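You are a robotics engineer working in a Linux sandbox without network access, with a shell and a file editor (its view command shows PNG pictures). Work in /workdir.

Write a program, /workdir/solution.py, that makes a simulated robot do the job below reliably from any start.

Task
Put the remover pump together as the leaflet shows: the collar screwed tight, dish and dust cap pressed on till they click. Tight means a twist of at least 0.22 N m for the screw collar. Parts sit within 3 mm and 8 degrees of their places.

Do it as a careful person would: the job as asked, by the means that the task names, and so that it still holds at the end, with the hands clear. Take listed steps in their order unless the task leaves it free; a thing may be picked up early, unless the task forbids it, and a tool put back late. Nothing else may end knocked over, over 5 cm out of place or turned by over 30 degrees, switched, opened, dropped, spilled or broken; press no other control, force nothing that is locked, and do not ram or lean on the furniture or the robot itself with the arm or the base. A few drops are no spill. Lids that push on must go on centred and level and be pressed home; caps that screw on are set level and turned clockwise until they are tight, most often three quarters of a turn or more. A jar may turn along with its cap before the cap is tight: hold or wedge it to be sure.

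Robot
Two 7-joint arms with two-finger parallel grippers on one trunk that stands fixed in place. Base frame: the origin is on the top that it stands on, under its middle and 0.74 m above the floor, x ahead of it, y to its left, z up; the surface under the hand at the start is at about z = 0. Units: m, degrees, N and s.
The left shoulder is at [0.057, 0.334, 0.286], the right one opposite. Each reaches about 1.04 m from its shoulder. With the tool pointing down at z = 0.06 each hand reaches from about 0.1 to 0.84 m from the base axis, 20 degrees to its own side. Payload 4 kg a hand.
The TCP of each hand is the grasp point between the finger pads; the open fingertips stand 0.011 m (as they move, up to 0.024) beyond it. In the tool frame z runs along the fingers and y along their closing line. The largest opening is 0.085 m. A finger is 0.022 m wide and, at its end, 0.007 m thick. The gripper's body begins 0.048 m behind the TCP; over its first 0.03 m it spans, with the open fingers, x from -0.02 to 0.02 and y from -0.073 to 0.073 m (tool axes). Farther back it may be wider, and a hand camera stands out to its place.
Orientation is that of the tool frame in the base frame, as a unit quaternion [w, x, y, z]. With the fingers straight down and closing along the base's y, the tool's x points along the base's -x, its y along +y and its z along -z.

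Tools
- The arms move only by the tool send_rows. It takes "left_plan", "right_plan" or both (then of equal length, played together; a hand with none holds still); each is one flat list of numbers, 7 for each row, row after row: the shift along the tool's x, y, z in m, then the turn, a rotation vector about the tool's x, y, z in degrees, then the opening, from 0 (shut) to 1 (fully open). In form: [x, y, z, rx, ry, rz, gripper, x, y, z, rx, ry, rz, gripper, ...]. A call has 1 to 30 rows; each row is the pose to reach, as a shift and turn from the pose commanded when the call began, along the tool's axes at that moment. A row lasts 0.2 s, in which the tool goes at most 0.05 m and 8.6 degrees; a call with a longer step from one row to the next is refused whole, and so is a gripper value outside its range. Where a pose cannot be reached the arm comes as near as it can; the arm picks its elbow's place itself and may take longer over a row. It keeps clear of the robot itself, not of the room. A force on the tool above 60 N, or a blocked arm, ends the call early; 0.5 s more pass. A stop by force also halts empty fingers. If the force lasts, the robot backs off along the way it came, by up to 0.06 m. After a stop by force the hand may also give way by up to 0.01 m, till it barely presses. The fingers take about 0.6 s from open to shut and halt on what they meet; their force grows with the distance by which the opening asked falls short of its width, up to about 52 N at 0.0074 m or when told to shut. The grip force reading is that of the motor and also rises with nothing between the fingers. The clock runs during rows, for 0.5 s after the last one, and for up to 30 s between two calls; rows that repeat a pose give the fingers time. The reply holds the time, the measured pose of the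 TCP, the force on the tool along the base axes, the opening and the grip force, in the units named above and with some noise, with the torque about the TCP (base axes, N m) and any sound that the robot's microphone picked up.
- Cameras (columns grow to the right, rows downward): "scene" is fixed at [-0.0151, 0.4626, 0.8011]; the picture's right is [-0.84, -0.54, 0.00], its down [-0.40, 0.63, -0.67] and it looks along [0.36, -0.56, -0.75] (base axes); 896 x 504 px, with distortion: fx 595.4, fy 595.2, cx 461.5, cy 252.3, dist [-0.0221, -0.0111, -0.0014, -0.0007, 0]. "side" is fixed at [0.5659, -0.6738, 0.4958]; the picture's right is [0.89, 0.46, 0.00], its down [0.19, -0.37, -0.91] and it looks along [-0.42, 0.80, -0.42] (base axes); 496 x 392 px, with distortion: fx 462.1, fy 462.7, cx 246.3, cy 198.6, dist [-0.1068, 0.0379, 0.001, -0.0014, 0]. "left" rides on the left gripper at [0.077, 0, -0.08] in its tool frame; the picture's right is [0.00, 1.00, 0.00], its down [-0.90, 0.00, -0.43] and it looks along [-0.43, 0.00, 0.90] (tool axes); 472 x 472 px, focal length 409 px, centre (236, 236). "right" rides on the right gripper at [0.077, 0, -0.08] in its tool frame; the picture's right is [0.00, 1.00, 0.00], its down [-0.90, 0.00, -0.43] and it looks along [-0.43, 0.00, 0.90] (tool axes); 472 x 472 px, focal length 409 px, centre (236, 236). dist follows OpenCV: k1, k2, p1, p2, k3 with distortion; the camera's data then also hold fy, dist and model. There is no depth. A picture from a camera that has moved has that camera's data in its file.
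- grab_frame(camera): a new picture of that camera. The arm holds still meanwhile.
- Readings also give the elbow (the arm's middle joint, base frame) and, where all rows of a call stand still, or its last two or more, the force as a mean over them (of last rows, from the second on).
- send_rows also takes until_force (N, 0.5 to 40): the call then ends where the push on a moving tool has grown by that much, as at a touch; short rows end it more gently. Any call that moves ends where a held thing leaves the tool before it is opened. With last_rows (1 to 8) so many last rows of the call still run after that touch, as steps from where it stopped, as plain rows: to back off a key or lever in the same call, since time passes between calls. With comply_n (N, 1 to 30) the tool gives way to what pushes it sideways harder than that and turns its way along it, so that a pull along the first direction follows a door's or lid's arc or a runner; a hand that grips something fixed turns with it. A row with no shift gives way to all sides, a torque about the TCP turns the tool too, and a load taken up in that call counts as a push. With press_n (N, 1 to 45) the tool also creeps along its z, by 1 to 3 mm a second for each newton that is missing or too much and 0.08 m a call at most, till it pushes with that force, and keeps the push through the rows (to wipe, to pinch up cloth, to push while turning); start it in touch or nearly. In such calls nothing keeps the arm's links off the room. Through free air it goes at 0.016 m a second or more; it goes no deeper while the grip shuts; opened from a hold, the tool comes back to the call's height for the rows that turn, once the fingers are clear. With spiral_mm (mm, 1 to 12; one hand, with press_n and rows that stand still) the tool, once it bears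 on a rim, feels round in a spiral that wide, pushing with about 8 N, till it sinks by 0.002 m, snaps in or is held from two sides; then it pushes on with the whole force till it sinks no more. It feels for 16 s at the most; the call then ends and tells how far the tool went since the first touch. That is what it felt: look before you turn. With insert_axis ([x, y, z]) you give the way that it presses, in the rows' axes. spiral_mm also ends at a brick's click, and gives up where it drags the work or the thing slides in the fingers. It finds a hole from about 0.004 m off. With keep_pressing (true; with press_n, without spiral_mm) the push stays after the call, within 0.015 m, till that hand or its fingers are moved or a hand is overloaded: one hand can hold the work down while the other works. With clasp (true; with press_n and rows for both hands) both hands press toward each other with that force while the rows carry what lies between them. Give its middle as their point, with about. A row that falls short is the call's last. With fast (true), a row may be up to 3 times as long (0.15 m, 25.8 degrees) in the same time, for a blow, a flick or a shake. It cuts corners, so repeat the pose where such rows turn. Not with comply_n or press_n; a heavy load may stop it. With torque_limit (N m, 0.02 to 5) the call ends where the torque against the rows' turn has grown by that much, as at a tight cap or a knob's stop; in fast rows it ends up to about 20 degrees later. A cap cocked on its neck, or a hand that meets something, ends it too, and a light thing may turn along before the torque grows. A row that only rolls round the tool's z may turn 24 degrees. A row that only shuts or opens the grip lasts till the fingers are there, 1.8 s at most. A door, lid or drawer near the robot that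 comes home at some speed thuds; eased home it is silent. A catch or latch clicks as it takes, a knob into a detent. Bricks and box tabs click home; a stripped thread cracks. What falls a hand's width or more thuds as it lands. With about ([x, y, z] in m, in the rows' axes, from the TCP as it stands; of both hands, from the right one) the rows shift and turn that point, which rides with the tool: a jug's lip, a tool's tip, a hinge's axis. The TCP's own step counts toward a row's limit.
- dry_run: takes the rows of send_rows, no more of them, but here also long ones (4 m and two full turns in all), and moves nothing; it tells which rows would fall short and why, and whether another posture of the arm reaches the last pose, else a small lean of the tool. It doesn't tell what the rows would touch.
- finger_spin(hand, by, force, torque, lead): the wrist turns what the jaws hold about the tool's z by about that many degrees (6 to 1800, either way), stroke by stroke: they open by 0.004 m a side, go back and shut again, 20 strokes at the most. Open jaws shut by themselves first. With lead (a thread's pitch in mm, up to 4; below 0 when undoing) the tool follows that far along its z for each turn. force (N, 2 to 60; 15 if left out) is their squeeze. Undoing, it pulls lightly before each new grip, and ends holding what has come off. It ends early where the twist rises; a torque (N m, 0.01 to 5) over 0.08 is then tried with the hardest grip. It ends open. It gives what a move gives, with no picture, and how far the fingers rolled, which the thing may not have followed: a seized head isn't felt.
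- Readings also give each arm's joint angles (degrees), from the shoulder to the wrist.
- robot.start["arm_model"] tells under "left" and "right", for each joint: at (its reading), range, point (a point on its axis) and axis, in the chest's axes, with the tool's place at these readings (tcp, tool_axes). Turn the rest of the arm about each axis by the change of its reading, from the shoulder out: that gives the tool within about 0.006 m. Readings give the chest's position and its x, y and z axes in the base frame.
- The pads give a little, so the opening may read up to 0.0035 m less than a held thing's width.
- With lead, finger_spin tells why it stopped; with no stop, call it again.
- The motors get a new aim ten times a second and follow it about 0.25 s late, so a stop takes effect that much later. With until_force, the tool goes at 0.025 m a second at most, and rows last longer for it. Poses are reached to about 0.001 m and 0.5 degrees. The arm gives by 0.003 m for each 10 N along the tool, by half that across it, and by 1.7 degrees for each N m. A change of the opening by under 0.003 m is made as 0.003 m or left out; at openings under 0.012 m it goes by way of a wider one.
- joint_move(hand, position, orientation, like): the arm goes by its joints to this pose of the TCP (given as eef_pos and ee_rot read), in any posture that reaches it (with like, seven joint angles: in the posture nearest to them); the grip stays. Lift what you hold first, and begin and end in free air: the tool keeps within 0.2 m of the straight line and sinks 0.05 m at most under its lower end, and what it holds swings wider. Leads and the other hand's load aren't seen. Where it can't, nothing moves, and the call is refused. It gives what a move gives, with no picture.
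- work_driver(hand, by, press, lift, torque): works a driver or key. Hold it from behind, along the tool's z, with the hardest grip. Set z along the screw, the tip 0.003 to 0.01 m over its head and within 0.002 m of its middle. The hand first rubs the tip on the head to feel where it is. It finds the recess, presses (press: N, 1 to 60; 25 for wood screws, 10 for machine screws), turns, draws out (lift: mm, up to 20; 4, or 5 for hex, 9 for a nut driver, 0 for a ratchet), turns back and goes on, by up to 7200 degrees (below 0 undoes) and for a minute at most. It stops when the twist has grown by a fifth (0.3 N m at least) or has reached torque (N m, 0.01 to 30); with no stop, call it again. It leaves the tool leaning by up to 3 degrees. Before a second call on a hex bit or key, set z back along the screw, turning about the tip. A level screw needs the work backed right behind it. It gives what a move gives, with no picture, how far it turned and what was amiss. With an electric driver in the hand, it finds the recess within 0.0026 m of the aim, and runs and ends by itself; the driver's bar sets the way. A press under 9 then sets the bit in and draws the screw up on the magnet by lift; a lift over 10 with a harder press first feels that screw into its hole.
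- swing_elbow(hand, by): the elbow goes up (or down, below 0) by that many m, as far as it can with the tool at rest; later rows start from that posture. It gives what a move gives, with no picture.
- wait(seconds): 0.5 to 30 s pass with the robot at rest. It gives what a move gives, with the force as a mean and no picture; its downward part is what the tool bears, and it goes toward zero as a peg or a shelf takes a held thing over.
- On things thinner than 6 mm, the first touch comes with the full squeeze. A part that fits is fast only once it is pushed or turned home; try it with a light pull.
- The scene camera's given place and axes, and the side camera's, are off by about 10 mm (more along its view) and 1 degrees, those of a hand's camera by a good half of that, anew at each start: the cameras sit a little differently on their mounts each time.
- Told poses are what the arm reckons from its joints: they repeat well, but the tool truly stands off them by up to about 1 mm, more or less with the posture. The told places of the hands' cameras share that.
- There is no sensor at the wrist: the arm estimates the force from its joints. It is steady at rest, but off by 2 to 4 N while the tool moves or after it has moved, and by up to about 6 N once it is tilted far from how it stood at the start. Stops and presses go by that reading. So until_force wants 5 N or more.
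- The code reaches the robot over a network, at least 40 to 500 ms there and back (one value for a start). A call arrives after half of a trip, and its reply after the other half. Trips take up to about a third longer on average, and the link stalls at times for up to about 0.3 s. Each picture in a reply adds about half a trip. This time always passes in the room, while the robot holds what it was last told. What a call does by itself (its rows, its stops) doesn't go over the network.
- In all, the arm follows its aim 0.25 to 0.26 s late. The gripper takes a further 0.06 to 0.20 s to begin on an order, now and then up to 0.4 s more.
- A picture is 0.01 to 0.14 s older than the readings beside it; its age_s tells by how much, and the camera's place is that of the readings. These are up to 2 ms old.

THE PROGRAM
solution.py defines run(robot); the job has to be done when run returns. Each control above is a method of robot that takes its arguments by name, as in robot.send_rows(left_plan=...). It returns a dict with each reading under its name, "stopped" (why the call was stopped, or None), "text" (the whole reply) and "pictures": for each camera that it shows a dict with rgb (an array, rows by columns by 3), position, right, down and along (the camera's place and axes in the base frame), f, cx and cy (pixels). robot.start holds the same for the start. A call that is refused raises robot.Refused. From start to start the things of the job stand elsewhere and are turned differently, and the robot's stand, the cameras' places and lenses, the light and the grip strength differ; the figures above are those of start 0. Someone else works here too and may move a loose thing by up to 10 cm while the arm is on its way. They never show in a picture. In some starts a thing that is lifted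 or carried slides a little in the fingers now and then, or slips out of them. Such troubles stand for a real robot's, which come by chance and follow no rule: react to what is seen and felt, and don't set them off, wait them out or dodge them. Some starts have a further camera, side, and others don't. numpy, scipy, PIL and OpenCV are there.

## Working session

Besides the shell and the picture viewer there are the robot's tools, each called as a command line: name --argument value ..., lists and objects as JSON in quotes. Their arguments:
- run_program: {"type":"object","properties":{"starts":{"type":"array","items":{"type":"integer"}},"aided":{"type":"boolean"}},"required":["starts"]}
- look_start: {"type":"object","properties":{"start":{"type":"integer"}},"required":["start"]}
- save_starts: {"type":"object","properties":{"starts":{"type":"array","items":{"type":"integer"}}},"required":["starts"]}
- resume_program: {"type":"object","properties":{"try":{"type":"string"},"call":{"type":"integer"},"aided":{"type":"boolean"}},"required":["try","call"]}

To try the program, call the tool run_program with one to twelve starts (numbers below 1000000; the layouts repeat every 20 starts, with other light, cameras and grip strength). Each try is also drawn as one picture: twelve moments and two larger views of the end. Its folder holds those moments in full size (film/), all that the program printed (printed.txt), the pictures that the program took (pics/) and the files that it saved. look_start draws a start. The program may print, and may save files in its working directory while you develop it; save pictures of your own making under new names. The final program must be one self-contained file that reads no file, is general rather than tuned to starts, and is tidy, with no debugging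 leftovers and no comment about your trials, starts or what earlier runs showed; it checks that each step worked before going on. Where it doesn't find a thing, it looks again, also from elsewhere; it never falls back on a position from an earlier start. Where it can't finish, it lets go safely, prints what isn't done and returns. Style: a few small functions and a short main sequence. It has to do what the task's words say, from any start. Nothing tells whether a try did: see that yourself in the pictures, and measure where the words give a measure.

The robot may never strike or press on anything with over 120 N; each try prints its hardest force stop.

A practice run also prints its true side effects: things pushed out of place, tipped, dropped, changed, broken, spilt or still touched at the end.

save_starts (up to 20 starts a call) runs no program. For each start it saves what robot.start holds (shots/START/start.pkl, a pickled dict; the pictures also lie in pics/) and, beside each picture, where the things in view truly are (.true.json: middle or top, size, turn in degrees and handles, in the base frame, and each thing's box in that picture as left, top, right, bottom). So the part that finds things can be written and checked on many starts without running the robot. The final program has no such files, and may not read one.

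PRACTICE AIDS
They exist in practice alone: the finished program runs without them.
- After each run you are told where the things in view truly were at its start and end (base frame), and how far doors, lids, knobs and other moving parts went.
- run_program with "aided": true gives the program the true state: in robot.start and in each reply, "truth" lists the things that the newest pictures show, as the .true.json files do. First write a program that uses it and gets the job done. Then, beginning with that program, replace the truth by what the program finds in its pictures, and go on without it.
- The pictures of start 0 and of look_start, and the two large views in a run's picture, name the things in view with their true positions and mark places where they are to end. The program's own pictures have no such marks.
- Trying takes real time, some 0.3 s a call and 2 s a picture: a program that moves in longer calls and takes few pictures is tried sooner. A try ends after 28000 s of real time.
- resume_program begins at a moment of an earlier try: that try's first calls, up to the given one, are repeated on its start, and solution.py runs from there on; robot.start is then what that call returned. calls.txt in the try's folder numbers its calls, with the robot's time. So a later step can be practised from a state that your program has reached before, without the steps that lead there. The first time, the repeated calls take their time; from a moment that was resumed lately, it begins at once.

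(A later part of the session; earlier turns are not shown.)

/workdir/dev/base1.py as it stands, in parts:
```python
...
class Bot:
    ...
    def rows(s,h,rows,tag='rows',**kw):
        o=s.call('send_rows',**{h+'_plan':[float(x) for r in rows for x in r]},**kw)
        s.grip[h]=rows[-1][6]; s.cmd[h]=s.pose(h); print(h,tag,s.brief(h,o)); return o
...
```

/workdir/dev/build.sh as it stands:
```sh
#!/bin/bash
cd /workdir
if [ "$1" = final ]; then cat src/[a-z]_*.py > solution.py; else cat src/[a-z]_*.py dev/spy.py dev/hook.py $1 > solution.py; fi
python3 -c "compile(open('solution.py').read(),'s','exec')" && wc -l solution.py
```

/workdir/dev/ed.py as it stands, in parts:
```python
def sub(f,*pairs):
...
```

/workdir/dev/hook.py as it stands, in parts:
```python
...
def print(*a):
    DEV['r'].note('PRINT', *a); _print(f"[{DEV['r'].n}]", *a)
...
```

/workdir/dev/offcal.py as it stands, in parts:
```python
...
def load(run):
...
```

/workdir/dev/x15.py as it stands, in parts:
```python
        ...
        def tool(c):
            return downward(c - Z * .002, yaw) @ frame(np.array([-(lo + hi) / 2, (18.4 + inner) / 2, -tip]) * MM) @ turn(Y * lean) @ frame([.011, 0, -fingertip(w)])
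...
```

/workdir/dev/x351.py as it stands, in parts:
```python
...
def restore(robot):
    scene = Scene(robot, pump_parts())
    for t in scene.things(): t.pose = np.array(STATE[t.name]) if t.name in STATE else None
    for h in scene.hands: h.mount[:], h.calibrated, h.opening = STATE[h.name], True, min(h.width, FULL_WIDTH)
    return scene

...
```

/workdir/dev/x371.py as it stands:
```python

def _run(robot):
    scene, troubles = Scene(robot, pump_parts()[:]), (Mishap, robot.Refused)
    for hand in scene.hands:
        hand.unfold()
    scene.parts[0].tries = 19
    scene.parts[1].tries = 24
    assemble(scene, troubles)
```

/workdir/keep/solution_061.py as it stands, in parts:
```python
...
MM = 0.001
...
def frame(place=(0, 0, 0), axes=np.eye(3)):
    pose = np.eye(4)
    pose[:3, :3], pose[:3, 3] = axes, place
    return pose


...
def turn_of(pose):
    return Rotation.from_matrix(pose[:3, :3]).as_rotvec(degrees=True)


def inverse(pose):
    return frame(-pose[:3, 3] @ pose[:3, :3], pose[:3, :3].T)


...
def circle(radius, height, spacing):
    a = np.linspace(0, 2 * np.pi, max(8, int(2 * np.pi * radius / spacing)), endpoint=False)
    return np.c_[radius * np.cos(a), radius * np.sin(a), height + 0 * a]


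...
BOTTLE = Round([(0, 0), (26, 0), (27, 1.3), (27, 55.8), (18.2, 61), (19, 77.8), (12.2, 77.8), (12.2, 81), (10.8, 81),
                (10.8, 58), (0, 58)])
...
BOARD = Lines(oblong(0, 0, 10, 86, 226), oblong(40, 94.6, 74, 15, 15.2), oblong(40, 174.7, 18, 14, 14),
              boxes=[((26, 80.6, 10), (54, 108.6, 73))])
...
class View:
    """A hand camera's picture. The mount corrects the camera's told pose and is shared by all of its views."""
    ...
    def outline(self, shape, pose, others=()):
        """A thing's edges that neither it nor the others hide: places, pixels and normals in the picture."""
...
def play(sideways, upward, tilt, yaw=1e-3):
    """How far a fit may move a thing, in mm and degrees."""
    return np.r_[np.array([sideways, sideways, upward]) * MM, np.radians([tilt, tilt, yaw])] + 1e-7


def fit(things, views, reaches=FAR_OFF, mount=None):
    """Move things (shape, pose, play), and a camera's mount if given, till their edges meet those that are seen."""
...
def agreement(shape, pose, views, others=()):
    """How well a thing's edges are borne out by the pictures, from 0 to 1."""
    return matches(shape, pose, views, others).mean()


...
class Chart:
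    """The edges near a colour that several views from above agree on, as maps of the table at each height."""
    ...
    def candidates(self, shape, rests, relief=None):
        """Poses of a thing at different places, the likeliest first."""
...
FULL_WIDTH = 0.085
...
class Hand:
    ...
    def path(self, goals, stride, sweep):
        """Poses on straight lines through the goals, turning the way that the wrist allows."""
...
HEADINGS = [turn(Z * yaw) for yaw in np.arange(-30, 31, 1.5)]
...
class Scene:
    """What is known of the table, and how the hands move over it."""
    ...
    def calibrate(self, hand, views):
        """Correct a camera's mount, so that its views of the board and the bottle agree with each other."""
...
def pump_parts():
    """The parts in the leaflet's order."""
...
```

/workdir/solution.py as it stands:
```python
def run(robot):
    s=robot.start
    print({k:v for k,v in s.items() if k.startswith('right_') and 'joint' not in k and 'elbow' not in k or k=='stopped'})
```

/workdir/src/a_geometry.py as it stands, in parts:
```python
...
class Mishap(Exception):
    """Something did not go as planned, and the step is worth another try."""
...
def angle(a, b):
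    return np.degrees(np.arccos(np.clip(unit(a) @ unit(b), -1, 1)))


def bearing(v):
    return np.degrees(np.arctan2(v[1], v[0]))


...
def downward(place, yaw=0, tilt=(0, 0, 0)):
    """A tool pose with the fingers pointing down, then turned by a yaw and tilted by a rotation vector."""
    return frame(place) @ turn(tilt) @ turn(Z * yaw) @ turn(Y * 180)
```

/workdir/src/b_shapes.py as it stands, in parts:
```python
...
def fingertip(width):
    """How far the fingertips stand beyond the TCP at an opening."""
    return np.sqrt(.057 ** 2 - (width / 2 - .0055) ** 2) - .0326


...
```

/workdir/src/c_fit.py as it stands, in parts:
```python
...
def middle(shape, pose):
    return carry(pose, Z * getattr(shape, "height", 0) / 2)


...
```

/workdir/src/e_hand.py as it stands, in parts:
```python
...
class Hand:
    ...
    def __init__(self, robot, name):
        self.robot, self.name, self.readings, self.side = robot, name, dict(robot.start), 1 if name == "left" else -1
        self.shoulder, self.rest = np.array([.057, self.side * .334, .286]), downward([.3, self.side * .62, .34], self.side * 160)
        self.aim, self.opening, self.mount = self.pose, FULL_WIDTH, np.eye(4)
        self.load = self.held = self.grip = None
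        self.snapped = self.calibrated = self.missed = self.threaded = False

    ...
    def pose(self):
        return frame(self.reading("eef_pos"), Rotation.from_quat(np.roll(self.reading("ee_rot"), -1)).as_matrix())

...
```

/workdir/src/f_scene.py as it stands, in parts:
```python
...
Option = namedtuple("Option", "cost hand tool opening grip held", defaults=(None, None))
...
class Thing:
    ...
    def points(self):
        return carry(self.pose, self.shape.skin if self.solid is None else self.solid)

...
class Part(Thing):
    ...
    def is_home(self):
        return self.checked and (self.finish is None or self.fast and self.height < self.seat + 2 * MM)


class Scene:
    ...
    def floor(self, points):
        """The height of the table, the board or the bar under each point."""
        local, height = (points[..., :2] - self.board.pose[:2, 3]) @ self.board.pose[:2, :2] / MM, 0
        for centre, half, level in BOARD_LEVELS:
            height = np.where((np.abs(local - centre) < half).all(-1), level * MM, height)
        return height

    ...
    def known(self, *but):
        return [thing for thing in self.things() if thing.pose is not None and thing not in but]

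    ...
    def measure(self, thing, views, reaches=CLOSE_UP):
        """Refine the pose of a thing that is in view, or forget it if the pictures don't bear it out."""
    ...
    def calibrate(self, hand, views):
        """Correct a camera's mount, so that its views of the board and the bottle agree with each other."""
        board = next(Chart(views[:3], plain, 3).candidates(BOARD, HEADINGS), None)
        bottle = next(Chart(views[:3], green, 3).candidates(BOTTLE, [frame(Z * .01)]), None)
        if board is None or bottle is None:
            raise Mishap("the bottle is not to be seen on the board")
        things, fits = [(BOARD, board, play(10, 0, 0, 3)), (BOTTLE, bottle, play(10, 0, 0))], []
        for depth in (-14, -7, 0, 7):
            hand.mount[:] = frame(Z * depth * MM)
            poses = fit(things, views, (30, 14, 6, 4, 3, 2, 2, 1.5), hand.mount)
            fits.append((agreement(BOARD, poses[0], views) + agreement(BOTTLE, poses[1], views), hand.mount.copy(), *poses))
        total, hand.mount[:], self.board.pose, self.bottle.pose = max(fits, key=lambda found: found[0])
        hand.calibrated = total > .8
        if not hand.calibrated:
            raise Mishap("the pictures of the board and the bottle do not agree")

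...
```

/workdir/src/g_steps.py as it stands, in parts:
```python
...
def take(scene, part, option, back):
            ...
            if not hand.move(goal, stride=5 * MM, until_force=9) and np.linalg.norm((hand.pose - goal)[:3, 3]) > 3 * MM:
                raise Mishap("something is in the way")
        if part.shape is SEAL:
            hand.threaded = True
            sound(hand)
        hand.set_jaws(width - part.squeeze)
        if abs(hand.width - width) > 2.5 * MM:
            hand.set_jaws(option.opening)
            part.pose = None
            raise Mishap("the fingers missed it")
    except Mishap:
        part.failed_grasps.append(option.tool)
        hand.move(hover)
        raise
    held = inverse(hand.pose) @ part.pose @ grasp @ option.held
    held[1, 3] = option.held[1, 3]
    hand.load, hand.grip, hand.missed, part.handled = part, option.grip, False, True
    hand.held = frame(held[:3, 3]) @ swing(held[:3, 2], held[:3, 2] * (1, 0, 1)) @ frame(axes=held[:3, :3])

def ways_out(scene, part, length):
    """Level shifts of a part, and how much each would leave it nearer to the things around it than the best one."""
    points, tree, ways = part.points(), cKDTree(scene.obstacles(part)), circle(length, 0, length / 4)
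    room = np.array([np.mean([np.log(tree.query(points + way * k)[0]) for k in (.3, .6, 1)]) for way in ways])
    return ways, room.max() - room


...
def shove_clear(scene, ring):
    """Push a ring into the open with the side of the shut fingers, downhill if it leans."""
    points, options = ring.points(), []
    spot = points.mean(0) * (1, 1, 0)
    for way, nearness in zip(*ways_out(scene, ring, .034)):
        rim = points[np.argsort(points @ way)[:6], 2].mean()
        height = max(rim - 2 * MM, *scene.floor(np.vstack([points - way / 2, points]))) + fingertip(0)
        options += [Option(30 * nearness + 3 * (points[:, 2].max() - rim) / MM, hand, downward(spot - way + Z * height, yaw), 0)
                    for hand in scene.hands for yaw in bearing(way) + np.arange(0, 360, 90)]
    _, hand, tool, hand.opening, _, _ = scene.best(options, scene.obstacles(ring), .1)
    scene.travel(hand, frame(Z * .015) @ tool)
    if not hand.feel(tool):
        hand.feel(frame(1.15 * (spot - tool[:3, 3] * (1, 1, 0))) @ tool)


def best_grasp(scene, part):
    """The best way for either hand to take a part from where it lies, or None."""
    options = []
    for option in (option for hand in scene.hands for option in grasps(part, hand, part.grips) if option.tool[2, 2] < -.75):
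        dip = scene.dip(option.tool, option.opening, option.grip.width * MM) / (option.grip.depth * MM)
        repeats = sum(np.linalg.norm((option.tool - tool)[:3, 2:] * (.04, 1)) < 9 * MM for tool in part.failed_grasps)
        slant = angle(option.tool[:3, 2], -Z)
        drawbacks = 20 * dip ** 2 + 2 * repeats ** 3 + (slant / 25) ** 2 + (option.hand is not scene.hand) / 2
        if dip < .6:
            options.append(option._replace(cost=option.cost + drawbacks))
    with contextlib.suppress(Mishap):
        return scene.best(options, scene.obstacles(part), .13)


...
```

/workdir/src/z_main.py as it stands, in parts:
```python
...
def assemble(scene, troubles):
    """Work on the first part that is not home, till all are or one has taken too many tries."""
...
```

resume_program --try "061_start371" --call 38

```text
start 371: the program ran to its end; ended at 98 s after 0 calls; force stops 0; side effects: rp seal is still touched; picture: runs/065_start371/film.png
truly, at the start (base frame, m): neck seal middle [0.233, 0.181, 0.02], turned -88.0 degrees; pump barrel middle [0.398, 0.291, 0.011], turned -15.0 degrees; coil spring middle [0.297, 0.16, 0.024], turned -119.0 degrees; pump plunger middle [0.344, 0.32, 0.026], turned -100.0 degrees; screw collar middle [0.382, -0.023, 0.021], turned 134.0 degrees; pump dish middle [0.234, 0.027, 0.018], turned 82.0 degrees; dust cap middle [0.292, -0.112, 0.03], turned -119.0 degrees; ribbon reel middle [0.582, -0.218, 0.015], turned 2.0 degrees; remover pump leaflet middle [0.546, 0.101, 0.133], turned -88.0 degrees; pump bottle middle [0.316, 0.094, 0.051], turned -88.0 degrees; ribbon reel middle [0.546, -0.349, 0.015], turned 2.0 degrees; small work board middle [0.276, 0.092, 0.037], turned -88.0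 degrees; wrapping paper pack middle [0.552, 0.532, 0.016], turned -85.0 degrees
truly, at the end (base frame, m): neck seal middle [0.231, 0.183, 0.022], turned -88.0 degrees; pump barrel middle [0.398, 0.291, 0.011], turned -15.0 degrees; coil spring middle [0.297, 0.16, 0.024], turned -119.0 degrees; pump plunger middle [0.344, 0.32, 0.026], turned -100.0 degrees; screw collar middle [0.382, -0.023, 0.021], turned 134.0 degrees; pump dish middle [0.234, 0.027, 0.018], turned 82.0 degrees; dust cap middle [0.292, -0.112, 0.03], turned -119.0 degrees; small work board middle [0.276, 0.092, 0.037], turned -88.0 degrees; pump bottle middle [0.316, 0.094, 0.051], turned -88.0 degrees; purple shorts middle [0.242, 0.64, 0.038], its own corners (two of the hem, then the upper outer ends) [[0.233, 0.594, 0.005], [0.364, 0.608, 0.005], [0.358, 0.712, 0.01], [0.209, 0.733, 0.006]], the middle of its top edge [0.317, 0.663, 0.005], 18% lying open; remover pump leaflet middle [0.546, 0.101, 0.133], turned -88.0 degrees; washing tub middle [0.263, 0.647, 0.043], turned 2.0 degrees; wrapping paper pack middle [0.552, 0.532, 0.016], turned -85.0 degrees
{'stopped': None, 'right_eef_pos': [0.2271, 0.1678, 0.0439], 'right_ee_rot': [0.004, 1.0, 0.027, 0.0], 'right_force': [-2.4, 1.6, 2.4], 'right_mean force': [-1.69, 1.44, 1.93], 'right_moment': [-0.3, -0.14, 0.12], 'right_grip_width': 0.0072, 'right_grip_force': 2.5}
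```

```bash
cd /workdir && cp keep/solution_061.py solution.py && grep -H "## calibrate" runs/0[3-6]*/trace.txt | sed 's/runs\///; s/\/trace.txt:## calibrate//' | sort -k4 -n | awk 'NR<=14{print} END{print NR}'; echo; grep -H "## calibrate" runs/0[3-6]*/trace.txt | sed 's/runs\///; s/\/trace.txt:## calibrate//' | sort -k3 -n | head -8
cat > dev/t21.py <<'E'
exec(open('/workdir/dev/offcal.py').read().split("def load")[0])
np.set_printoptions(precision=2,suppress=True,linewidth=200)
def views_of(run):
    d=f'/workdir/runs/{run}/'; scene=Scene(FakeRobot,pump_parts())
    ps=sorted([p for p in glob.glob(d+'pics/*.json') if not os.path.basename(p).startswith('000') and 'true' not in p], key=lambda p:int(os.path.basename(p).split('_')[0]))
    a=np.radians(25.5); CAM=frame([.077,0,-.08],np.array([[0,1,0],[-np.cos(a),0,-np.sin(a)],[-np.sin(a),0,np.cos(a)]]).T)
    def view(p):
        j=json.load(open(p)); j['rgb']=np.array(Image.open(p[:-4]+'png').convert('RGB')); h=scene.hands['right' in p]
        v=View(j,h.mount,frame(j['position'],np.c_[j['right'],j['down'],j['along']])@inverse(CAM),FULL_WIDTH); v.rgb=j['rgb']; return v
    assert all('left' in p for p in ps[:5]) and all('right' in p for p in ps[5:10])
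    return scene,[[view(p) for p in ps[:5]],[view(p) for p in ps[5:10]]]
def draw(views,things,sc=.65):
    ims=[]
    for v in views:
        im=v.rgb[...,::-1].copy()
        for s,p in things:
            for q in v.outline(s,p)[1]: cv2.circle(im,tuple(np.int32(q+.5)),1,(0,0,255),-1)
        ims.append(cv2.resize(im,None,fx=sc,fy=sc,interpolation=cv2.INTER_AREA))
    return np.hstack(ims)
if __name__=='__main__':
    scene,vs=views_of(sys.argv[1]); rows=[]
    for hand,views in zip(scene.hands,vs):
        board = next(Chart(views[:3], plain, 3).candidates(BOARD, HEADINGS), None)
        bottle = next(Chart(views[:3], green, 3).candidates(BOTTLE, [frame(Z * .01)]), None)
        print(hand.name,board[:3,3]*1e3,turn_of(board),bottle[:3,3]*1e3)
        things=[(BOARD, board, play(10, 0, 0, 3)), (BOTTLE, bottle, play(10, 0, 0))]
        if hand.side<0: rows.append(draw(views,[(BOARD,board),(BOTTLE,bottle)]))
        for depth in (-14, -7, 0, 7):
            hand.mount[:] = frame(Z * depth * MM)
            poses = fit(things, views, (30, 14, 6, 4, 3, 2, 2, 1.5), hand.mount)
            print(depth,'%.2f %.2f'%(agreement(BOARD, poses[0], views),agreement(BOTTLE, poses[1], views)),hand.mount[:3,3]*1e3,turn_of(hand.mount),poses[0][:2,3]*1e3,poses[1][:2,3]*1e3)
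        scene.calibrate(hand,views); rows.append(draw(views,[(BOARD,scene.board.pose),(BOTTLE,scene.bottle.pose)]))
    cv2.imwrite('/workdir/v/a.png',np.vstack(rows))
E
python3 dev/t21.py 061_start371
```

```text
062_start371 right 0.66 0.16 [  0.5   9.7 -14.1] [0.92 0.55 0.66] 
049_start331 right 0.71 0.19 [-0.3  6.8  2.2] [0.05 0.41 0.29] 
035_start32 left 0.81 0.50 [ 0.8 -3.9  1.4] [-0.32  0.29  0.39]  err=[-1.1, -0.7, -0.5] true_tilt=0
036_start223 right 0.62 0.53 [ 2.  -1.3  7.5] [-0.54 -0.98  0.02]  err=[3.4, 3.4, -0.5] true_tilt=0
033_start212 left 0.82 0.54 [-8.2 -2.6  2.4] [0.57 0.08 0.44]  err=[-1.1, -1.2, -0.5] true_tilt=0
047_start311 right 0.72 0.54 [-0.8  0.9  1.3] [0.08 0.08 0.17]  err=[0.5, -0.3, -0.5] true_tilt=0
033_start219 right 0.73 0.55 [ 0.3 -2.1  8.7] [-0.27 -0.04  0.58]  err=[-0.4, 0.1, -0.5] true_tilt=0
044_start312 left 0.82 0.55 [-1.5 -5.8 -6.1] [ 0.42  0.26 -0.3 ]  err=[-0.5, -1.0, -0.5] true_tilt=0
033_start211 right 0.72 0.56 [-1.8 -3.3 -4. ] [ 0.02  0.23 -0.46]  err=[-0.1, -0.4, -0.5] true_tilt=0
034_start11 right 0.70 0.56 [ -8.8   2.1 -15.7] [0.15 0.1  0.56]  err=[0.1, -1.3, -0.5] true_tilt=0
035_start11 right 0.70 0.56 [ -9.4   2.6 -15.7] [0.21 0.19 0.59]  err=[0.1, -1.3, -0.5] true_tilt=0
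041_start312 left 0.83 0.56 [-2.  -6.4 -6. ] [ 0.34  0.39 -0.4 ]  err=[-0.1, -0.9, -0.5] true_tilt=0
042_start312 left 0.82 0.56 [-1.7 -6.8 -6. ] [ 0.29  0.3  -0.38]  err=[-0.2, -1.0, -0.5] true_tilt=0
043_start312 left 0.82 0.56 [-1.5 -6.  -5.9] [ 0.4   0.29 -0.37]  err=[-0.2, -1.0, -0.5] true_tilt=0
166

036_start223 right 0.62 0.53 [ 2.  -1.3  7.5] [-0.54 -0.98  0.02]  err=[3.4, 3.4, -0.5] true_tilt=0
043_start316 right 0.62 0.62 [-4.9 -1.5 -2.2] [-0.08  0.01  0.51]  err=[-0.1, 0.5, -0.5] true_tilt=0
049_start336 right 0.62 0.59 [-3.3 -1.5 -4.1] [-0.17 -0.45  0.12] 
038_start316 right 0.63 0.62 [-4.8 -1.6 -2. ] [-0.1  -0.01  0.6 ]  err=[0.2, 0.3, -0.5] true_tilt=0
041_start316 right 0.63 0.61 [-5.3 -1.8 -2.1] [-0.1   0.07  0.63]  err=[0.2, 0.4, -0.5] true_tilt=0
042_start316 right 0.63 0.62 [-5.1 -1.9 -2.3] [-0.13  0.06  0.58]  err=[-0.0, 0.5, -0.5] true_tilt=0
044_start316 right 0.63 0.60 [-5.2 -1.4 -2.2] [-0.08  0.09  0.53]  err=[0.1, 0.3, -0.5] true_tilt=0
046_start316 right 0.63 0.61 [-5.1 -1.8 -1.9] [-0.11  0.07  0.52]  err=[0.0, 0.3, -0.5] true_tilt=0
left [266.  94.   0.] [0.  0.  1.5] [308.  94.  10.]
-14 0.78 0.69 [-4.38 -2.1   6.48] [-0.24 -0.54  0.31] [275.39  92.41] [315.32  94.66]
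-7 0.78 0.69 [-4.39 -2.1   6.52] [-0.23 -0.54  0.32] [275.39  92.4 ] [315.32  94.66]
0 0.78 0.70 [-4.4  -2.09  6.56] [-0.23 -0.53  0.32] [275.39  92.39] [315.31  94.65]
7 0.78 0.70 [-4.41 -2.07  6.59] [-0.23 -0.53  0.32] [275.38  92.38] [315.31  94.64]
right [270.  90.   0.] [0. 0. 3.] [478. -60.  10.]
-14 0.66 0.15 [ -1.29   9.55 -13.82] [0.91 0.78 0.7 ] [275.76  90.48] [490.29 -53.83]
-7 0.65 0.15 [ 1.42 13.08 -8.71] [1.29 0.25 0.85] [276.1   91.95] [488.06 -59.25]
0 0.65 0.17 [ 0.49 17.85 -7.54] [2.19 0.4  0.91] [276.7  89.8] [490.54 -61.82]
7 0.64 0.15 [-0.11 18.76 -6.94] [2.4  0.46 0.94] [276.79  90.33] [480.79 -77.75]
```

View /workdir/v/a.png

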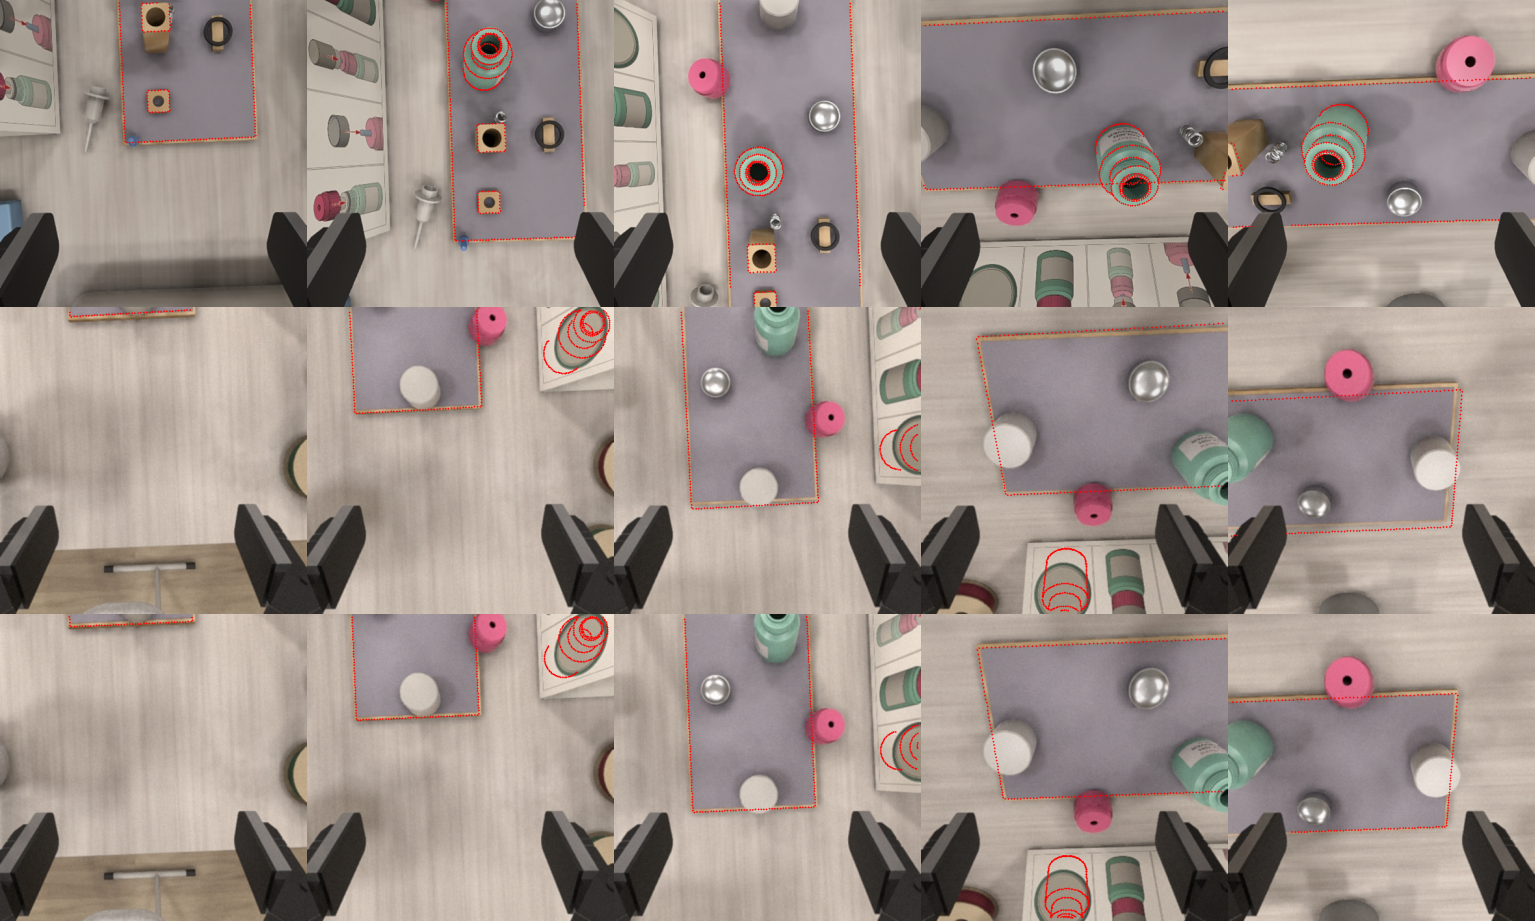

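```bash
cd /workdir && nproc && cat > dev/t22.py <<'E'
exec(open('/workdir/dev/t21.py').read().split("if __name__")[0])
cv2.setNumThreads(1)
def one(run):
    try: scene,vs=views_of(run)
    except Exception as e: return []
    out=[]
    for hand,views in zip(scene.hands,vs):
        board = next(Chart(views[:3], plain, 3).candidates(BOARD, HEADINGS), None)
        k,bottle = next(((k,p) for k,p in enumerate(Chart(views[:3], green, 3).candidates(BOTTLE, [frame(Z * .01)])) if (np.abs((inverse(board)@p)[:2,3])<(.1,.24)).all()))
        things=[(BOARD, board, play(10, 0, 0, 3)), (BOTTLE, bottle, play(10, 0, 0))]; fits=[]
        for depth in (-14, -7, 0, 7):
            hand.mount[:] = frame(Z * depth * MM)
            poses = fit(things, views, (30, 14, 6, 4, 3, 2, 2, 1.5), hand.mount)
            fits.append((agreement(BOARD, poses[0], views),agreement(BOTTLE, poses[1], views),hand.mount.copy(),poses[1]))
        a,b,m,p=max(fits,key=lambda f:f[0]+f[1])
        out.append((run,hand.name,k,a,b,m[:3,3]*1e3,turn_of(m),p[:2,3]*1e3,sum(f[0]+f[1]>a+b-.05 for f in fits)))
    return [o+(np.linalg.norm(out[0][7]-out[1][7]),) for o in out]
if __name__=='__main__':
    from multiprocessing import Pool
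    runs=[os.path.basename(d) for pat in sys.argv[1:] for d in sorted(glob.glob('/workdir/runs/'+pat))]
    R=sum(Pool(os.cpu_count()).map(one,runs,1),[])
    print(len(R))
    f=lambda r:print(r[0],r[1],'k',r[2],'%.2f %.2f'%r[3:5],r[5],r[6],r[7],'conv',r[8],'LR %.1f'%r[9])
    for r in R:
        if r[2]: f(r)
    print('low bottle'); [f(r) for r in sorted(R,key=lambda r:r[4])[:6]]
    print('low board'); [f(r) for r in sorted(R,key=lambda r:r[3])[:4]]
    print('LR'); [f(r) for r in sorted(R,key=lambda r:-r[9])[:12]]
    print('conv',np.bincount([r[8] for r in R]))
E
time OMP_NUM_THREADS=1 OPENBLAS_NUM_THREADS=1 python3 dev/t22.py '048_*' '049_*' '050_*' '051_*' '060_*' '061_*' '062_*'
```

```text
2
122
049_start331 right k 2 0.71 0.50 [0.79 5.27 1.87] [-0.2   0.22  0.26] [316.1   94.26] conv 4 LR 0.7
061_start371 right k 1 0.69 0.53 [  2.56   3.84 -12.8 ] [-0.07  0.22  0.48] [316.09  94.13] conv 2 LR 0.9
062_start371 right k 1 0.69 0.53 [  2.8    3.36 -12.7 ] [-0.15  0.19  0.35] [315.73  94.01] conv 2 LR 0.9
low bottle
049_start331 right k 2 0.71 0.50 [0.79 5.27 1.87] [-0.2   0.22  0.26] [316.1   94.26] conv 4 LR 0.7
051_start352 left k 0 0.83 0.53 [-0.95 -0.02 -4.15] [-0.73  0.16 -0.29] [315.43 -89.99] conv 4 LR 0.5
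061_start371 right k 1 0.69 0.53 [  2.56   3.84 -12.8 ] [-0.07  0.22  0.48] [316.09  94.13] conv 2 LR 0.9
062_start371 right k 1 0.69 0.53 [  2.8    3.36 -12.7 ] [-0.15  0.19  0.35] [315.73  94.01] conv 2 LR 0.9
049_start332 left k 0 0.82 0.56 [-6.22 -1.62 -2.11] [ 0.1  -0.22 -0.29] [316.98 -89.03] conv 4 LR 1.8
061_start372 left k 0 0.82 0.56 [-4.65  0.05 -3.98] [-0.16  0.19 -0.14] [315.28 -89.92] conv 4 LR 0.1
low board
049_start336 right k 0 0.62 0.59 [-3.32 -1.49 -4.1 ] [-0.16 -0.45  0.12] [334.09  44.19] conv 3 LR 0.6
051_start356 right k 0 0.63 0.60 [ 1.69  0.3  15.19] [-0.18 -0.59  0.06] [334.24  44.42] conv 2 LR 0.4
061_start376 right k 0 0.63 0.61 [4.12 8.31 5.49] [-0.46 -0.54  0.12] [335.61  44.52] conv 4 LR 1.2
051_start354 right k 0 0.68 0.64 [-1.67  2.16  5.2 ] [-0.65  0.27  0.21] [320.15   1.19] conv 4 LR 1.6
LR
051_start353 left k 0 0.81 0.66 [-3.45 -4.96  1.14] [ 0.6   0.09 -0.65] [255.38 -40.75] conv 4 LR 2.4
051_start353 right k 0 0.75 0.67 [-1.07 -5.    7.3 ] [-0.2  -0.82  0.05] [253.39 -39.33] conv 3 LR 2.4
051_start358 left k 0 0.82 0.74 [ 1.79  1.12 -6.53] [ 0.53 -0.07  0.13] [391.17  57.35] conv 3 LR 2.3
051_start358 right k 0 0.76 0.62 [-0.96 -1.15  7.49] [ 0.03 -0.26  0.16] [393.24  56.36] conv 3 LR 2.3
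049_start332 left k 0 0.82 0.56 [-6.22 -1.62 -2.11] [ 0.1  -0.22 -0.29] [316.98 -89.03] conv 4 LR 1.8
049_start332 right k 0 0.78 0.71 [ 5.19  0.59 -1.16] [-0.8   0.13 -0.09] [315.15 -88.87] conv 4 LR 1.8
048_start327 left k 0 0.78 0.73 [-10.23  -3.69  -7.64] [ 0.28  0.34 -0.16] [313.36  51.84] conv 4 LR 1.7
048_start327 right k 0 0.69 0.66 [-4.63  3.61  9.88] [-0.65 -0.02  0.07] [311.66  51.92] conv 4 LR 1.7
051_start354 left k 0 0.79 0.70 [  0.12   1.74 -11.35] [ 0.2  -0.24  0.04] [318.94   0.07] conv 2 LR 1.6
051_start354 right k 0 0.68 0.64 [-1.67  2.16  5.2 ] [-0.65  0.27  0.21] [320.15   1.19] conv 4 LR 1.6
050_start344 left k 0 0.83 0.63 [ -1.78  -1.56 -15.57] [-0.46 -0.46 -0.41] [359.92 -52.11] conv 1 LR 1.6
050_start344 right k 0 0.81 0.69 [0.93 0.24 5.11] [-0.55  0.01 -0.65] [361.53 -51.76] conv 4 LR 1.6
conv [ 0  1 13 24 84]
real	1m57.603s
user	3m39.521s
sys	0m9.412s
```

```bash
cd /workdir && cat dev/ed.py && python3 - <<'E'
exec(open('/workdir/dev/ed.py').read())
sub('f_scene.py',
'''        bottle = next(Chart(views[:3], green, 3).candidates(BOTTLE, [frame(Z * .01)]), None)
        if board is None or bottle is None:
            raise Mishap("the bottle is not to be seen on the board")
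''',
'''        bottles = [] if board is None else Chart(views[:3], green, 3).candidates(BOTTLE, [frame(Z * .01)])
        bottle = next((pose for pose in bottles if (np.abs(inverse(board) @ pose)[:2, 3] < (.1, .24)).all()), None)
        if bottle is None:
            raise Mishap("the bottle is not to be seen on the board")
''',
'''        for depth in (-14, -7, 0, 7):
''','''        for depth in range(-21, 15, 7):
''',
'''            fits.append((agreement(BOARD, poses[0], views) + agreement(BOTTLE, poses[1], views), hand.mount.copy(), *poses))
        total, hand.mount[:], self.board.pose, self.bottle.pose = max(fits, key=lambda found: found[0])
        hand.calibrated = total > .8
''',
'''            fits.append(((agreement(BOARD, poses[0], views), agreement(BOTTLE, poses[1], views)), hand.mount.copy(), *poses))
        agreements, hand.mount[:], self.board.pose, self.bottle.pose = max(fits, key=lambda found: sum(found[0]))
        hand.calibrated = min(agreements) > .38
''')
sub('e_hand.py',
'''        self.aim, self.opening, self.mount = self.pose, FULL_WIDTH, np.eye(4)
''','''        self.aim, self.opening, self.mount, self.fumbles = self.pose, FULL_WIDTH, np.eye(4), 0
''')
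sub('g_steps.py',
'''            part.pose = None
            raise Mishap("the fingers missed it")
''','''            part.pose, hand.fumbles = None, hand.fumbles + 1
            raise Mishap("the fingers missed it")
''',
'''        slant = angle(option.tool[:3, 2], -Z)
        drawbacks = 20 * dip ** 2 + 2 * repeats ** 3 + (slant / 25) ** 2 + (option.hand is not scene.hand) / 2
''','''        slant, handicap = angle(option.tool[:3, 2], -Z), 2 * option.hand.fumbles + (option.hand is not scene.hand) / 2
        drawbacks = 20 * dip ** 2 + 2 * repeats ** 3 + (slant / 25) ** 2 + handicap
''',
'''    spot = points.mean(0) * (1, 1, 0)
    for way, nearness in zip(*ways_out(scene, ring, .034)):
        rim = points[np.argsort(points @ way)[:6], 2].mean()
        height = max(rim - 2 * MM, *scene.floor(np.vstack([points - way / 2, points]))) + fingertip(0)
        options += [Option(30 * nearness + 3 * (points[:, 2].max() - rim) / MM, hand, downward(spot - way + Z * height, yaw), 0)
                    for hand in scene.hands for yaw in bearing(way) + np.arange(0, 360, 90)]
''','''    spot = points.mean(0) * (1, 1, 0)
    tips = spot + circle(14 * MM, 0, 3 * MM)
    for way, nearness in zip(*ways_out(scene, ring, .034)):
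        rim = points[np.argsort(points @ way)[:6], 2].mean()
        height = max(rim - 2 * MM, *scene.floor(np.vstack([tips - way * share for share in (0, .35, .7)])))
        cost, start = 30 * nearness + 3 * (points[:, 2].max() - rim) / MM, spot - way + Z * (height + fingertip(0))
        options += [Option(cost, hand, downward(start, yaw), 0)
                    for hand in scene.hands for yaw in bearing(way) + np.arange(0, 360, 90) if height < rim + MM]
''')
E
cat > dev/t23.py <<'E'
exec(open('/workdir/dev/offcal.py').read().split("if __name__")[0])
np.set_printoptions(precision=1,suppress=True,linewidth=200)
scene,view,g=load('061_start371')
for h in scene.hands: print(h.name,h.mount[:3,3]*1e3,turn_of(h.mount))
for t in scene.known(): print(t.name,middle(t.shape,t.pose)*1e3)
seal=scene.parts[0]
for n in (32,34):
    scene.measure(seal,[view(n,.018)]); print(n,seal.pose[:3,3]*1e3)
print(g[:50])
E
python3 dev/t23.py; python3 dev/offcal.py 061_start371 > dev/state371.py; cat dev/x352.py | head -30
```

```text
def sub(f,*pairs):
    f='/workdir/src/'+f
    s=open(f).read()
    for a,b in zip(pairs[::2],pairs[1::2]):
        if isinstance(a,tuple):
            i=s.index(a[0]); j=s.index(a[1],i) if a[1] else len(s); s=s[:i]+b+s[j:]
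        else:
            assert s.count(a)==1,(f,a,s.count(a)); s=s.replace(a,b)
    open(f,'w').write(s)
left [-4.3 -2.   6.8] [-0.2 -0.5  0.3]
right [  3.1   3.2 -12.8] [-0.2  0.1  0.6]
work board [275.5  92.1  -0. ]
bottle [315.3  94.6  50.6]
leaflet [450.7  98.1   0. ]
collar [382.  -22.7  20.5]
seal [232.5 181.3  20. ]
plunger [342.4 319.8  25.9]
cap [ 291.6 -112.5   30.2]
barrel [397.2 291.4  12.7]
dish [233.7  27.4  17.5]
spring [295.9 160.6  24. ]
32 [233.3 181.   18. ]
34 [232.7 181.2  18. ]
[8, 10, 12, 14, 17, 20, 22, 24, 26, 29, 32, 34, 53, 55, 57, 61, 63, 65, 68, 70, 92, 94, 96, 100, 102, 104, 115, 117, 119, 123, 125, 127, 130, 132, 154, 156, 158, 162, 164, 166, 169, 171, 193, 195, 197, 201, 203, 205, 213, 215]

STATE = {'work board': [[0.9936661, 0.1123731, 0.0, 0.2758828], [-0.1123731, 0.9936661, 0.0, -0.0849449], [0.0, -0.0, 1.0, -0.0], [0.0, 0.0, 0.0, 1.0]], 'bottle': [[1.0, 0.0, -0.0, 0.3156485], [-0.0, 1.0, -0.0, -0.0895871], [0.0, 0.0, 1.0, 0.010269], [0.0, 0.0, 0.0, 1.0]], 'leaflet': [[0.9938022, 0.111163, 0.0, 0.4512498], [-0.111163, 0.9938022, -0.0, -0.1119942], [-0.0, 0.0, 1.0, 0.0], [0.0, 0.0, 0.0, 1.0]], 'collar': [[-0.1873813, -0.9822873, 0.0, 0.3252424], [0.9822873, -0.1873813, -0.0, -0.1662977], [0.0, 0.0, 1.0, 0.010154], [0.0, 0.0, 0.0, 1.0]], 'seal': [[1.0, -0.0, -0.0, 0.2460827], [0.0, 1.0, -0.0, 0.0089307], [0.0, 0.0, 1.0, 0.0180006], [0.0, 0.0, 0.0, 1.0]], 'plunger': [[1.0, -0.0, 0.0, 0.2614686], [0.0, 1.0, 0.0, 0.1603744], [-0.0, -0.0, 1.0, -5.83e-05], [0.0, 0.0, 0.0, 1.0]], 'cap': [[-0.7485107, -0.6631227, -0.0, 0.3857054], [0.6631227, -0.7485107, 0.0, -0.2103535], [-0.0, -0.0, 1.0, -9.6e-06], [0.0, 0.0, 0.0, 1.0]], 'barrel': [[0.0743596, -0.2834563, 0.9560979, 0.3352032], [0.0292266, 0.9589598, 0.2820317, -0.018525], [-0.9968031, 0.0069717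, 0.0795924, 0.0124285], [0.0, 0.0, 0.0, 1.0]], 'dish': [[0.9555728, -0.2947552, 0.0, 0.2422665], [0.2947552, 0.9555728, 0.0, -0.0601705], [-0.0, -0.0, 1.0, 0.0101347], [0.0, 0.0, 0.0, 1.0]], 'spring': [[1.0, 0.0, 0.0, 0.2905936], [-0.0, 1.0, -0.0, 0.0542207], [-0.0, 0.0, 1.0, 0.0100175], [0.0, 0.0, 0.0, 1.0]], 'left': [[0.9999814, 0.0054709, 0.0026877, -0.0008872], [-0.0055075, 0.9998898, 0.013788, -0.0003541], [-0.002612, -0.0138025, 0.9999013, -0.0041867], [0.0, 0.0, 0.0, 1.0]], 'right': [[0.9999655, -0.0062409, 0.0054844, 0.0044921], [0.0062455, 0.9999802, -0.0008222, 0.0011715], [-0.0054791, 0.0008564, 0.9999846, 0.0026859], [0.0, 0.0, 0.0, 1.0]]}

def restore(robot):
    scene = Scene(robot, pump_parts())
    for t in scene.things(): t.pose = np.array(STATE[t.name]) if t.name in STATE else None
    for h in scene.hands: h.mount[:], h.calibrated, h.opening = STATE[h.name], True, min(h.width, FULL_WIDTH)
    return scene

def _run(robot):
    global lower
    scene = restore(robot); h = scene.hand = scene.hands[1]; seal = scene.parts[0]
    h.opening, h.threaded, h.load, seal.handled = .007, True, seal, True
    keep, lower = lower, lambda *a: None
    set_on(scene, seal); lower = keep
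    inspect(scene, seal)
    advance(scene, seal)
    print('seal home', seal.is_home(), seal.height)
```

```bash
cd /workdir && cp dev/state371.py dev/x371.py && cat >> dev/x371.py <<'E'
def _run(robot):
    scene = restore(robot); scene.hand = scene.hands[1]; seal = scene.parts[0]
    seal.pose, seal.failed_grasps, seal.tries = None, [np.eye(4)] * 2, 16
    scene.hand.fumbles = 1
    scene.parts[1].tries = 24
    assemble(scene, (Mishap, robot.Refused))
    print('seal home', seal.is_home(), seal.height)
E
dev/build.sh dev/x371.py
```

```text
1513 solution.py
```

resume_program --try "061_start371" --call 127

```text
start 371: the program ran to its end; ended at 390 s after 73 calls; force stops 0; side effects: none; picture: runs/066_start371/film.png
truly, at the start (base frame, m): neck seal middle [0.233, 0.181, 0.02], turned -88.0 degrees; pump barrel middle [0.398, 0.291, 0.011], turned -15.0 degrees; coil spring middle [0.297, 0.16, 0.024], turned -119.0 degrees; pump plunger middle [0.344, 0.32, 0.026], turned -100.0 degrees; screw collar middle [0.382, -0.023, 0.021], turned 134.0 degrees; pump dish middle [0.234, 0.027, 0.018], turned 82.0 degrees; dust cap middle [0.292, -0.112, 0.03], turned -119.0 degrees; ribbon reel middle [0.582, -0.218, 0.015], turned 2.0 degrees; remover pump leaflet middle [0.546, 0.101, 0.133], turned -88.0 degrees; pump bottle middle [0.316, 0.094, 0.051], turned -88.0 degrees; ribbon reel middle [0.546, -0.349, 0.015], turned 2.0 degrees; small work board middle [0.276, 0.092, 0.037], turned -88.0 degrees; wrapping paper pack middle [0.552, 0.532, 0.016], turned -85.0 degrees
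truly, at the end (base frame, m): neck seal middle [0.318, 0.096, 0.09], turned -90.0 degrees; pump barrel middle [0.398, 0.291, 0.011], turned -15.0 degrees; coil spring middle [0.297, 0.16, 0.024], turned -119.0 degrees; pump plunger middle [0.344, 0.32, 0.026], turned -100.0 degrees; screw collar middle [0.383, -0.023, 0.021], turned 134.0 degrees; pump dish middle [0.234, 0.027, 0.018], turned 82.0 degrees; dust cap middle [0.292, -0.112, 0.03], turned -119.0 degrees; pump bottle middle [0.318, 0.095, 0.051], turned -87.0 degrees; small work board middle [0.276, 0.092, 0.037], turned -88.0 degrees; remover pump leaflet middle [0.546, 0.101, 0.133], turned -88.0 degrees; purple shorts middle [0.242, 0.64, 0.038], its own corners (two of the hem, then the upper outer ends) [[0.233, 0.594, 0.005], [0.364, 0.608, 0.005], [0.358, 0.712, 0.01], [0.209, 0.733, 0.006]], the middle of its top edge [0.317, 0.663, 0.005], 18% lying open; washing tub middle [0.263, 0.647, 0.043], turned 2.0 degrees; ribbon reel middle [0.582, -0.218, 0.015], turned 2.0 degrees; wrapping paper pack middle [0.552, 0.532, 0.016], turned -85.0 degrees
[18] Trouble with the seal: it lay awkwardly, and was moved clear
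[73] seal home True 0.07695299967839343
```

```bash
cd /workdir && d=$(ls runs | tail -1); echo $d; grep -E "seal|PRINT|best " runs/$d/trace.txt | cut -c1-170 | head -40
```

```text
066_start371
## search seal 2.6s [207.5, 180.5, 10.0] tilt 0 agr 0.83 
## best shove_clear 112 right cost 6.0 strain 0.0 span 0.51 [0.0, 0.0, 0.0, -79.0, -6.0] gaps [7, 17, 33, 41, 15, 26, 39, 44, 21, 33, 69] None 0.1s
## PRINT Trouble with the seal: it lay awkwardly, and was moved clear
## search seal 2.5s [200.8, 214.0, 10.0] tilt 0 agr 0.87 
## best best_grasp 40 right cost 2.0 strain 0.0 span 0.58 [0.0, 0.0, 0.0, -76.0, -6.0] gaps [7, 19, 34, 40, 15, 24, 40, 44, 19, 41, 86] 0 0.0s
## measure seal [201.1, 214.1, 10.0] tilt 0.0 moved [0.3, 0.1, -0.0] agr 0.80  
## measure seal [201.0, 213.4, 10.0] tilt 0.0 moved [-0.1, -0.7, -0.0] agr 0.73  
## take seal [201.0, 213.9, 10.0] tilt 0.0 moved [0.0, 0.6, -0.0] agr 0.83  
## best line_up 24 right cost 0.0 strain 0.0 span 0.53 [0.0, 0.0, 0.0, -77.0, 11.0] gaps [68, 77, 85, 86, 71, 80, 88, 89, 99, 99, 99] None 0.0s
## sight seal [314.8, 93.7, 98.7] tilt 0.1 moved [-1.0, 0.1, -0.4] agr 0.59  k=0 ev=[0.34 0.29 0.29 0.33 0.31 0.23]
## unthread seal z 97.0 agr 0.25
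## unthread seal z 90.3 agr 0.65
## sight seal [315.6, 93.8, 90.3] tilt 1.5 moved [0.1, 0.4, 2.0] agr 0.76  k=0 ev=[0.41 0.41]
## best go_over_bottle 24 right cost 0.0 strain 0.0 span 0.54 [0.0, 0.0, 0.0, -90.0, -4.0] gaps [71, 90, 99, 99, 71, 90, 99, 99, 99, 99, 99] None 0.0s
## sight seal [317.3, 96.1, 87.4] tilt 2.1 moved [0.1, 0.5, -0.9] agr 0.79  k=0 ev=[0.47 0.48]
## PRINT seal home True 0.07695299967839343
```

```bash
cd /workdir && dev/build.sh final && cp solution.py keep/solution_067.py && cp -r src keep/src_067 && awk 'length>130{print FNR": "length}' solution.py; grep -n -i -E "truth|pickle|open\(|imwrite|DEV\[|trial|TODO|debug" solution.py
```

```text
1373 solution.py
781: 131
```

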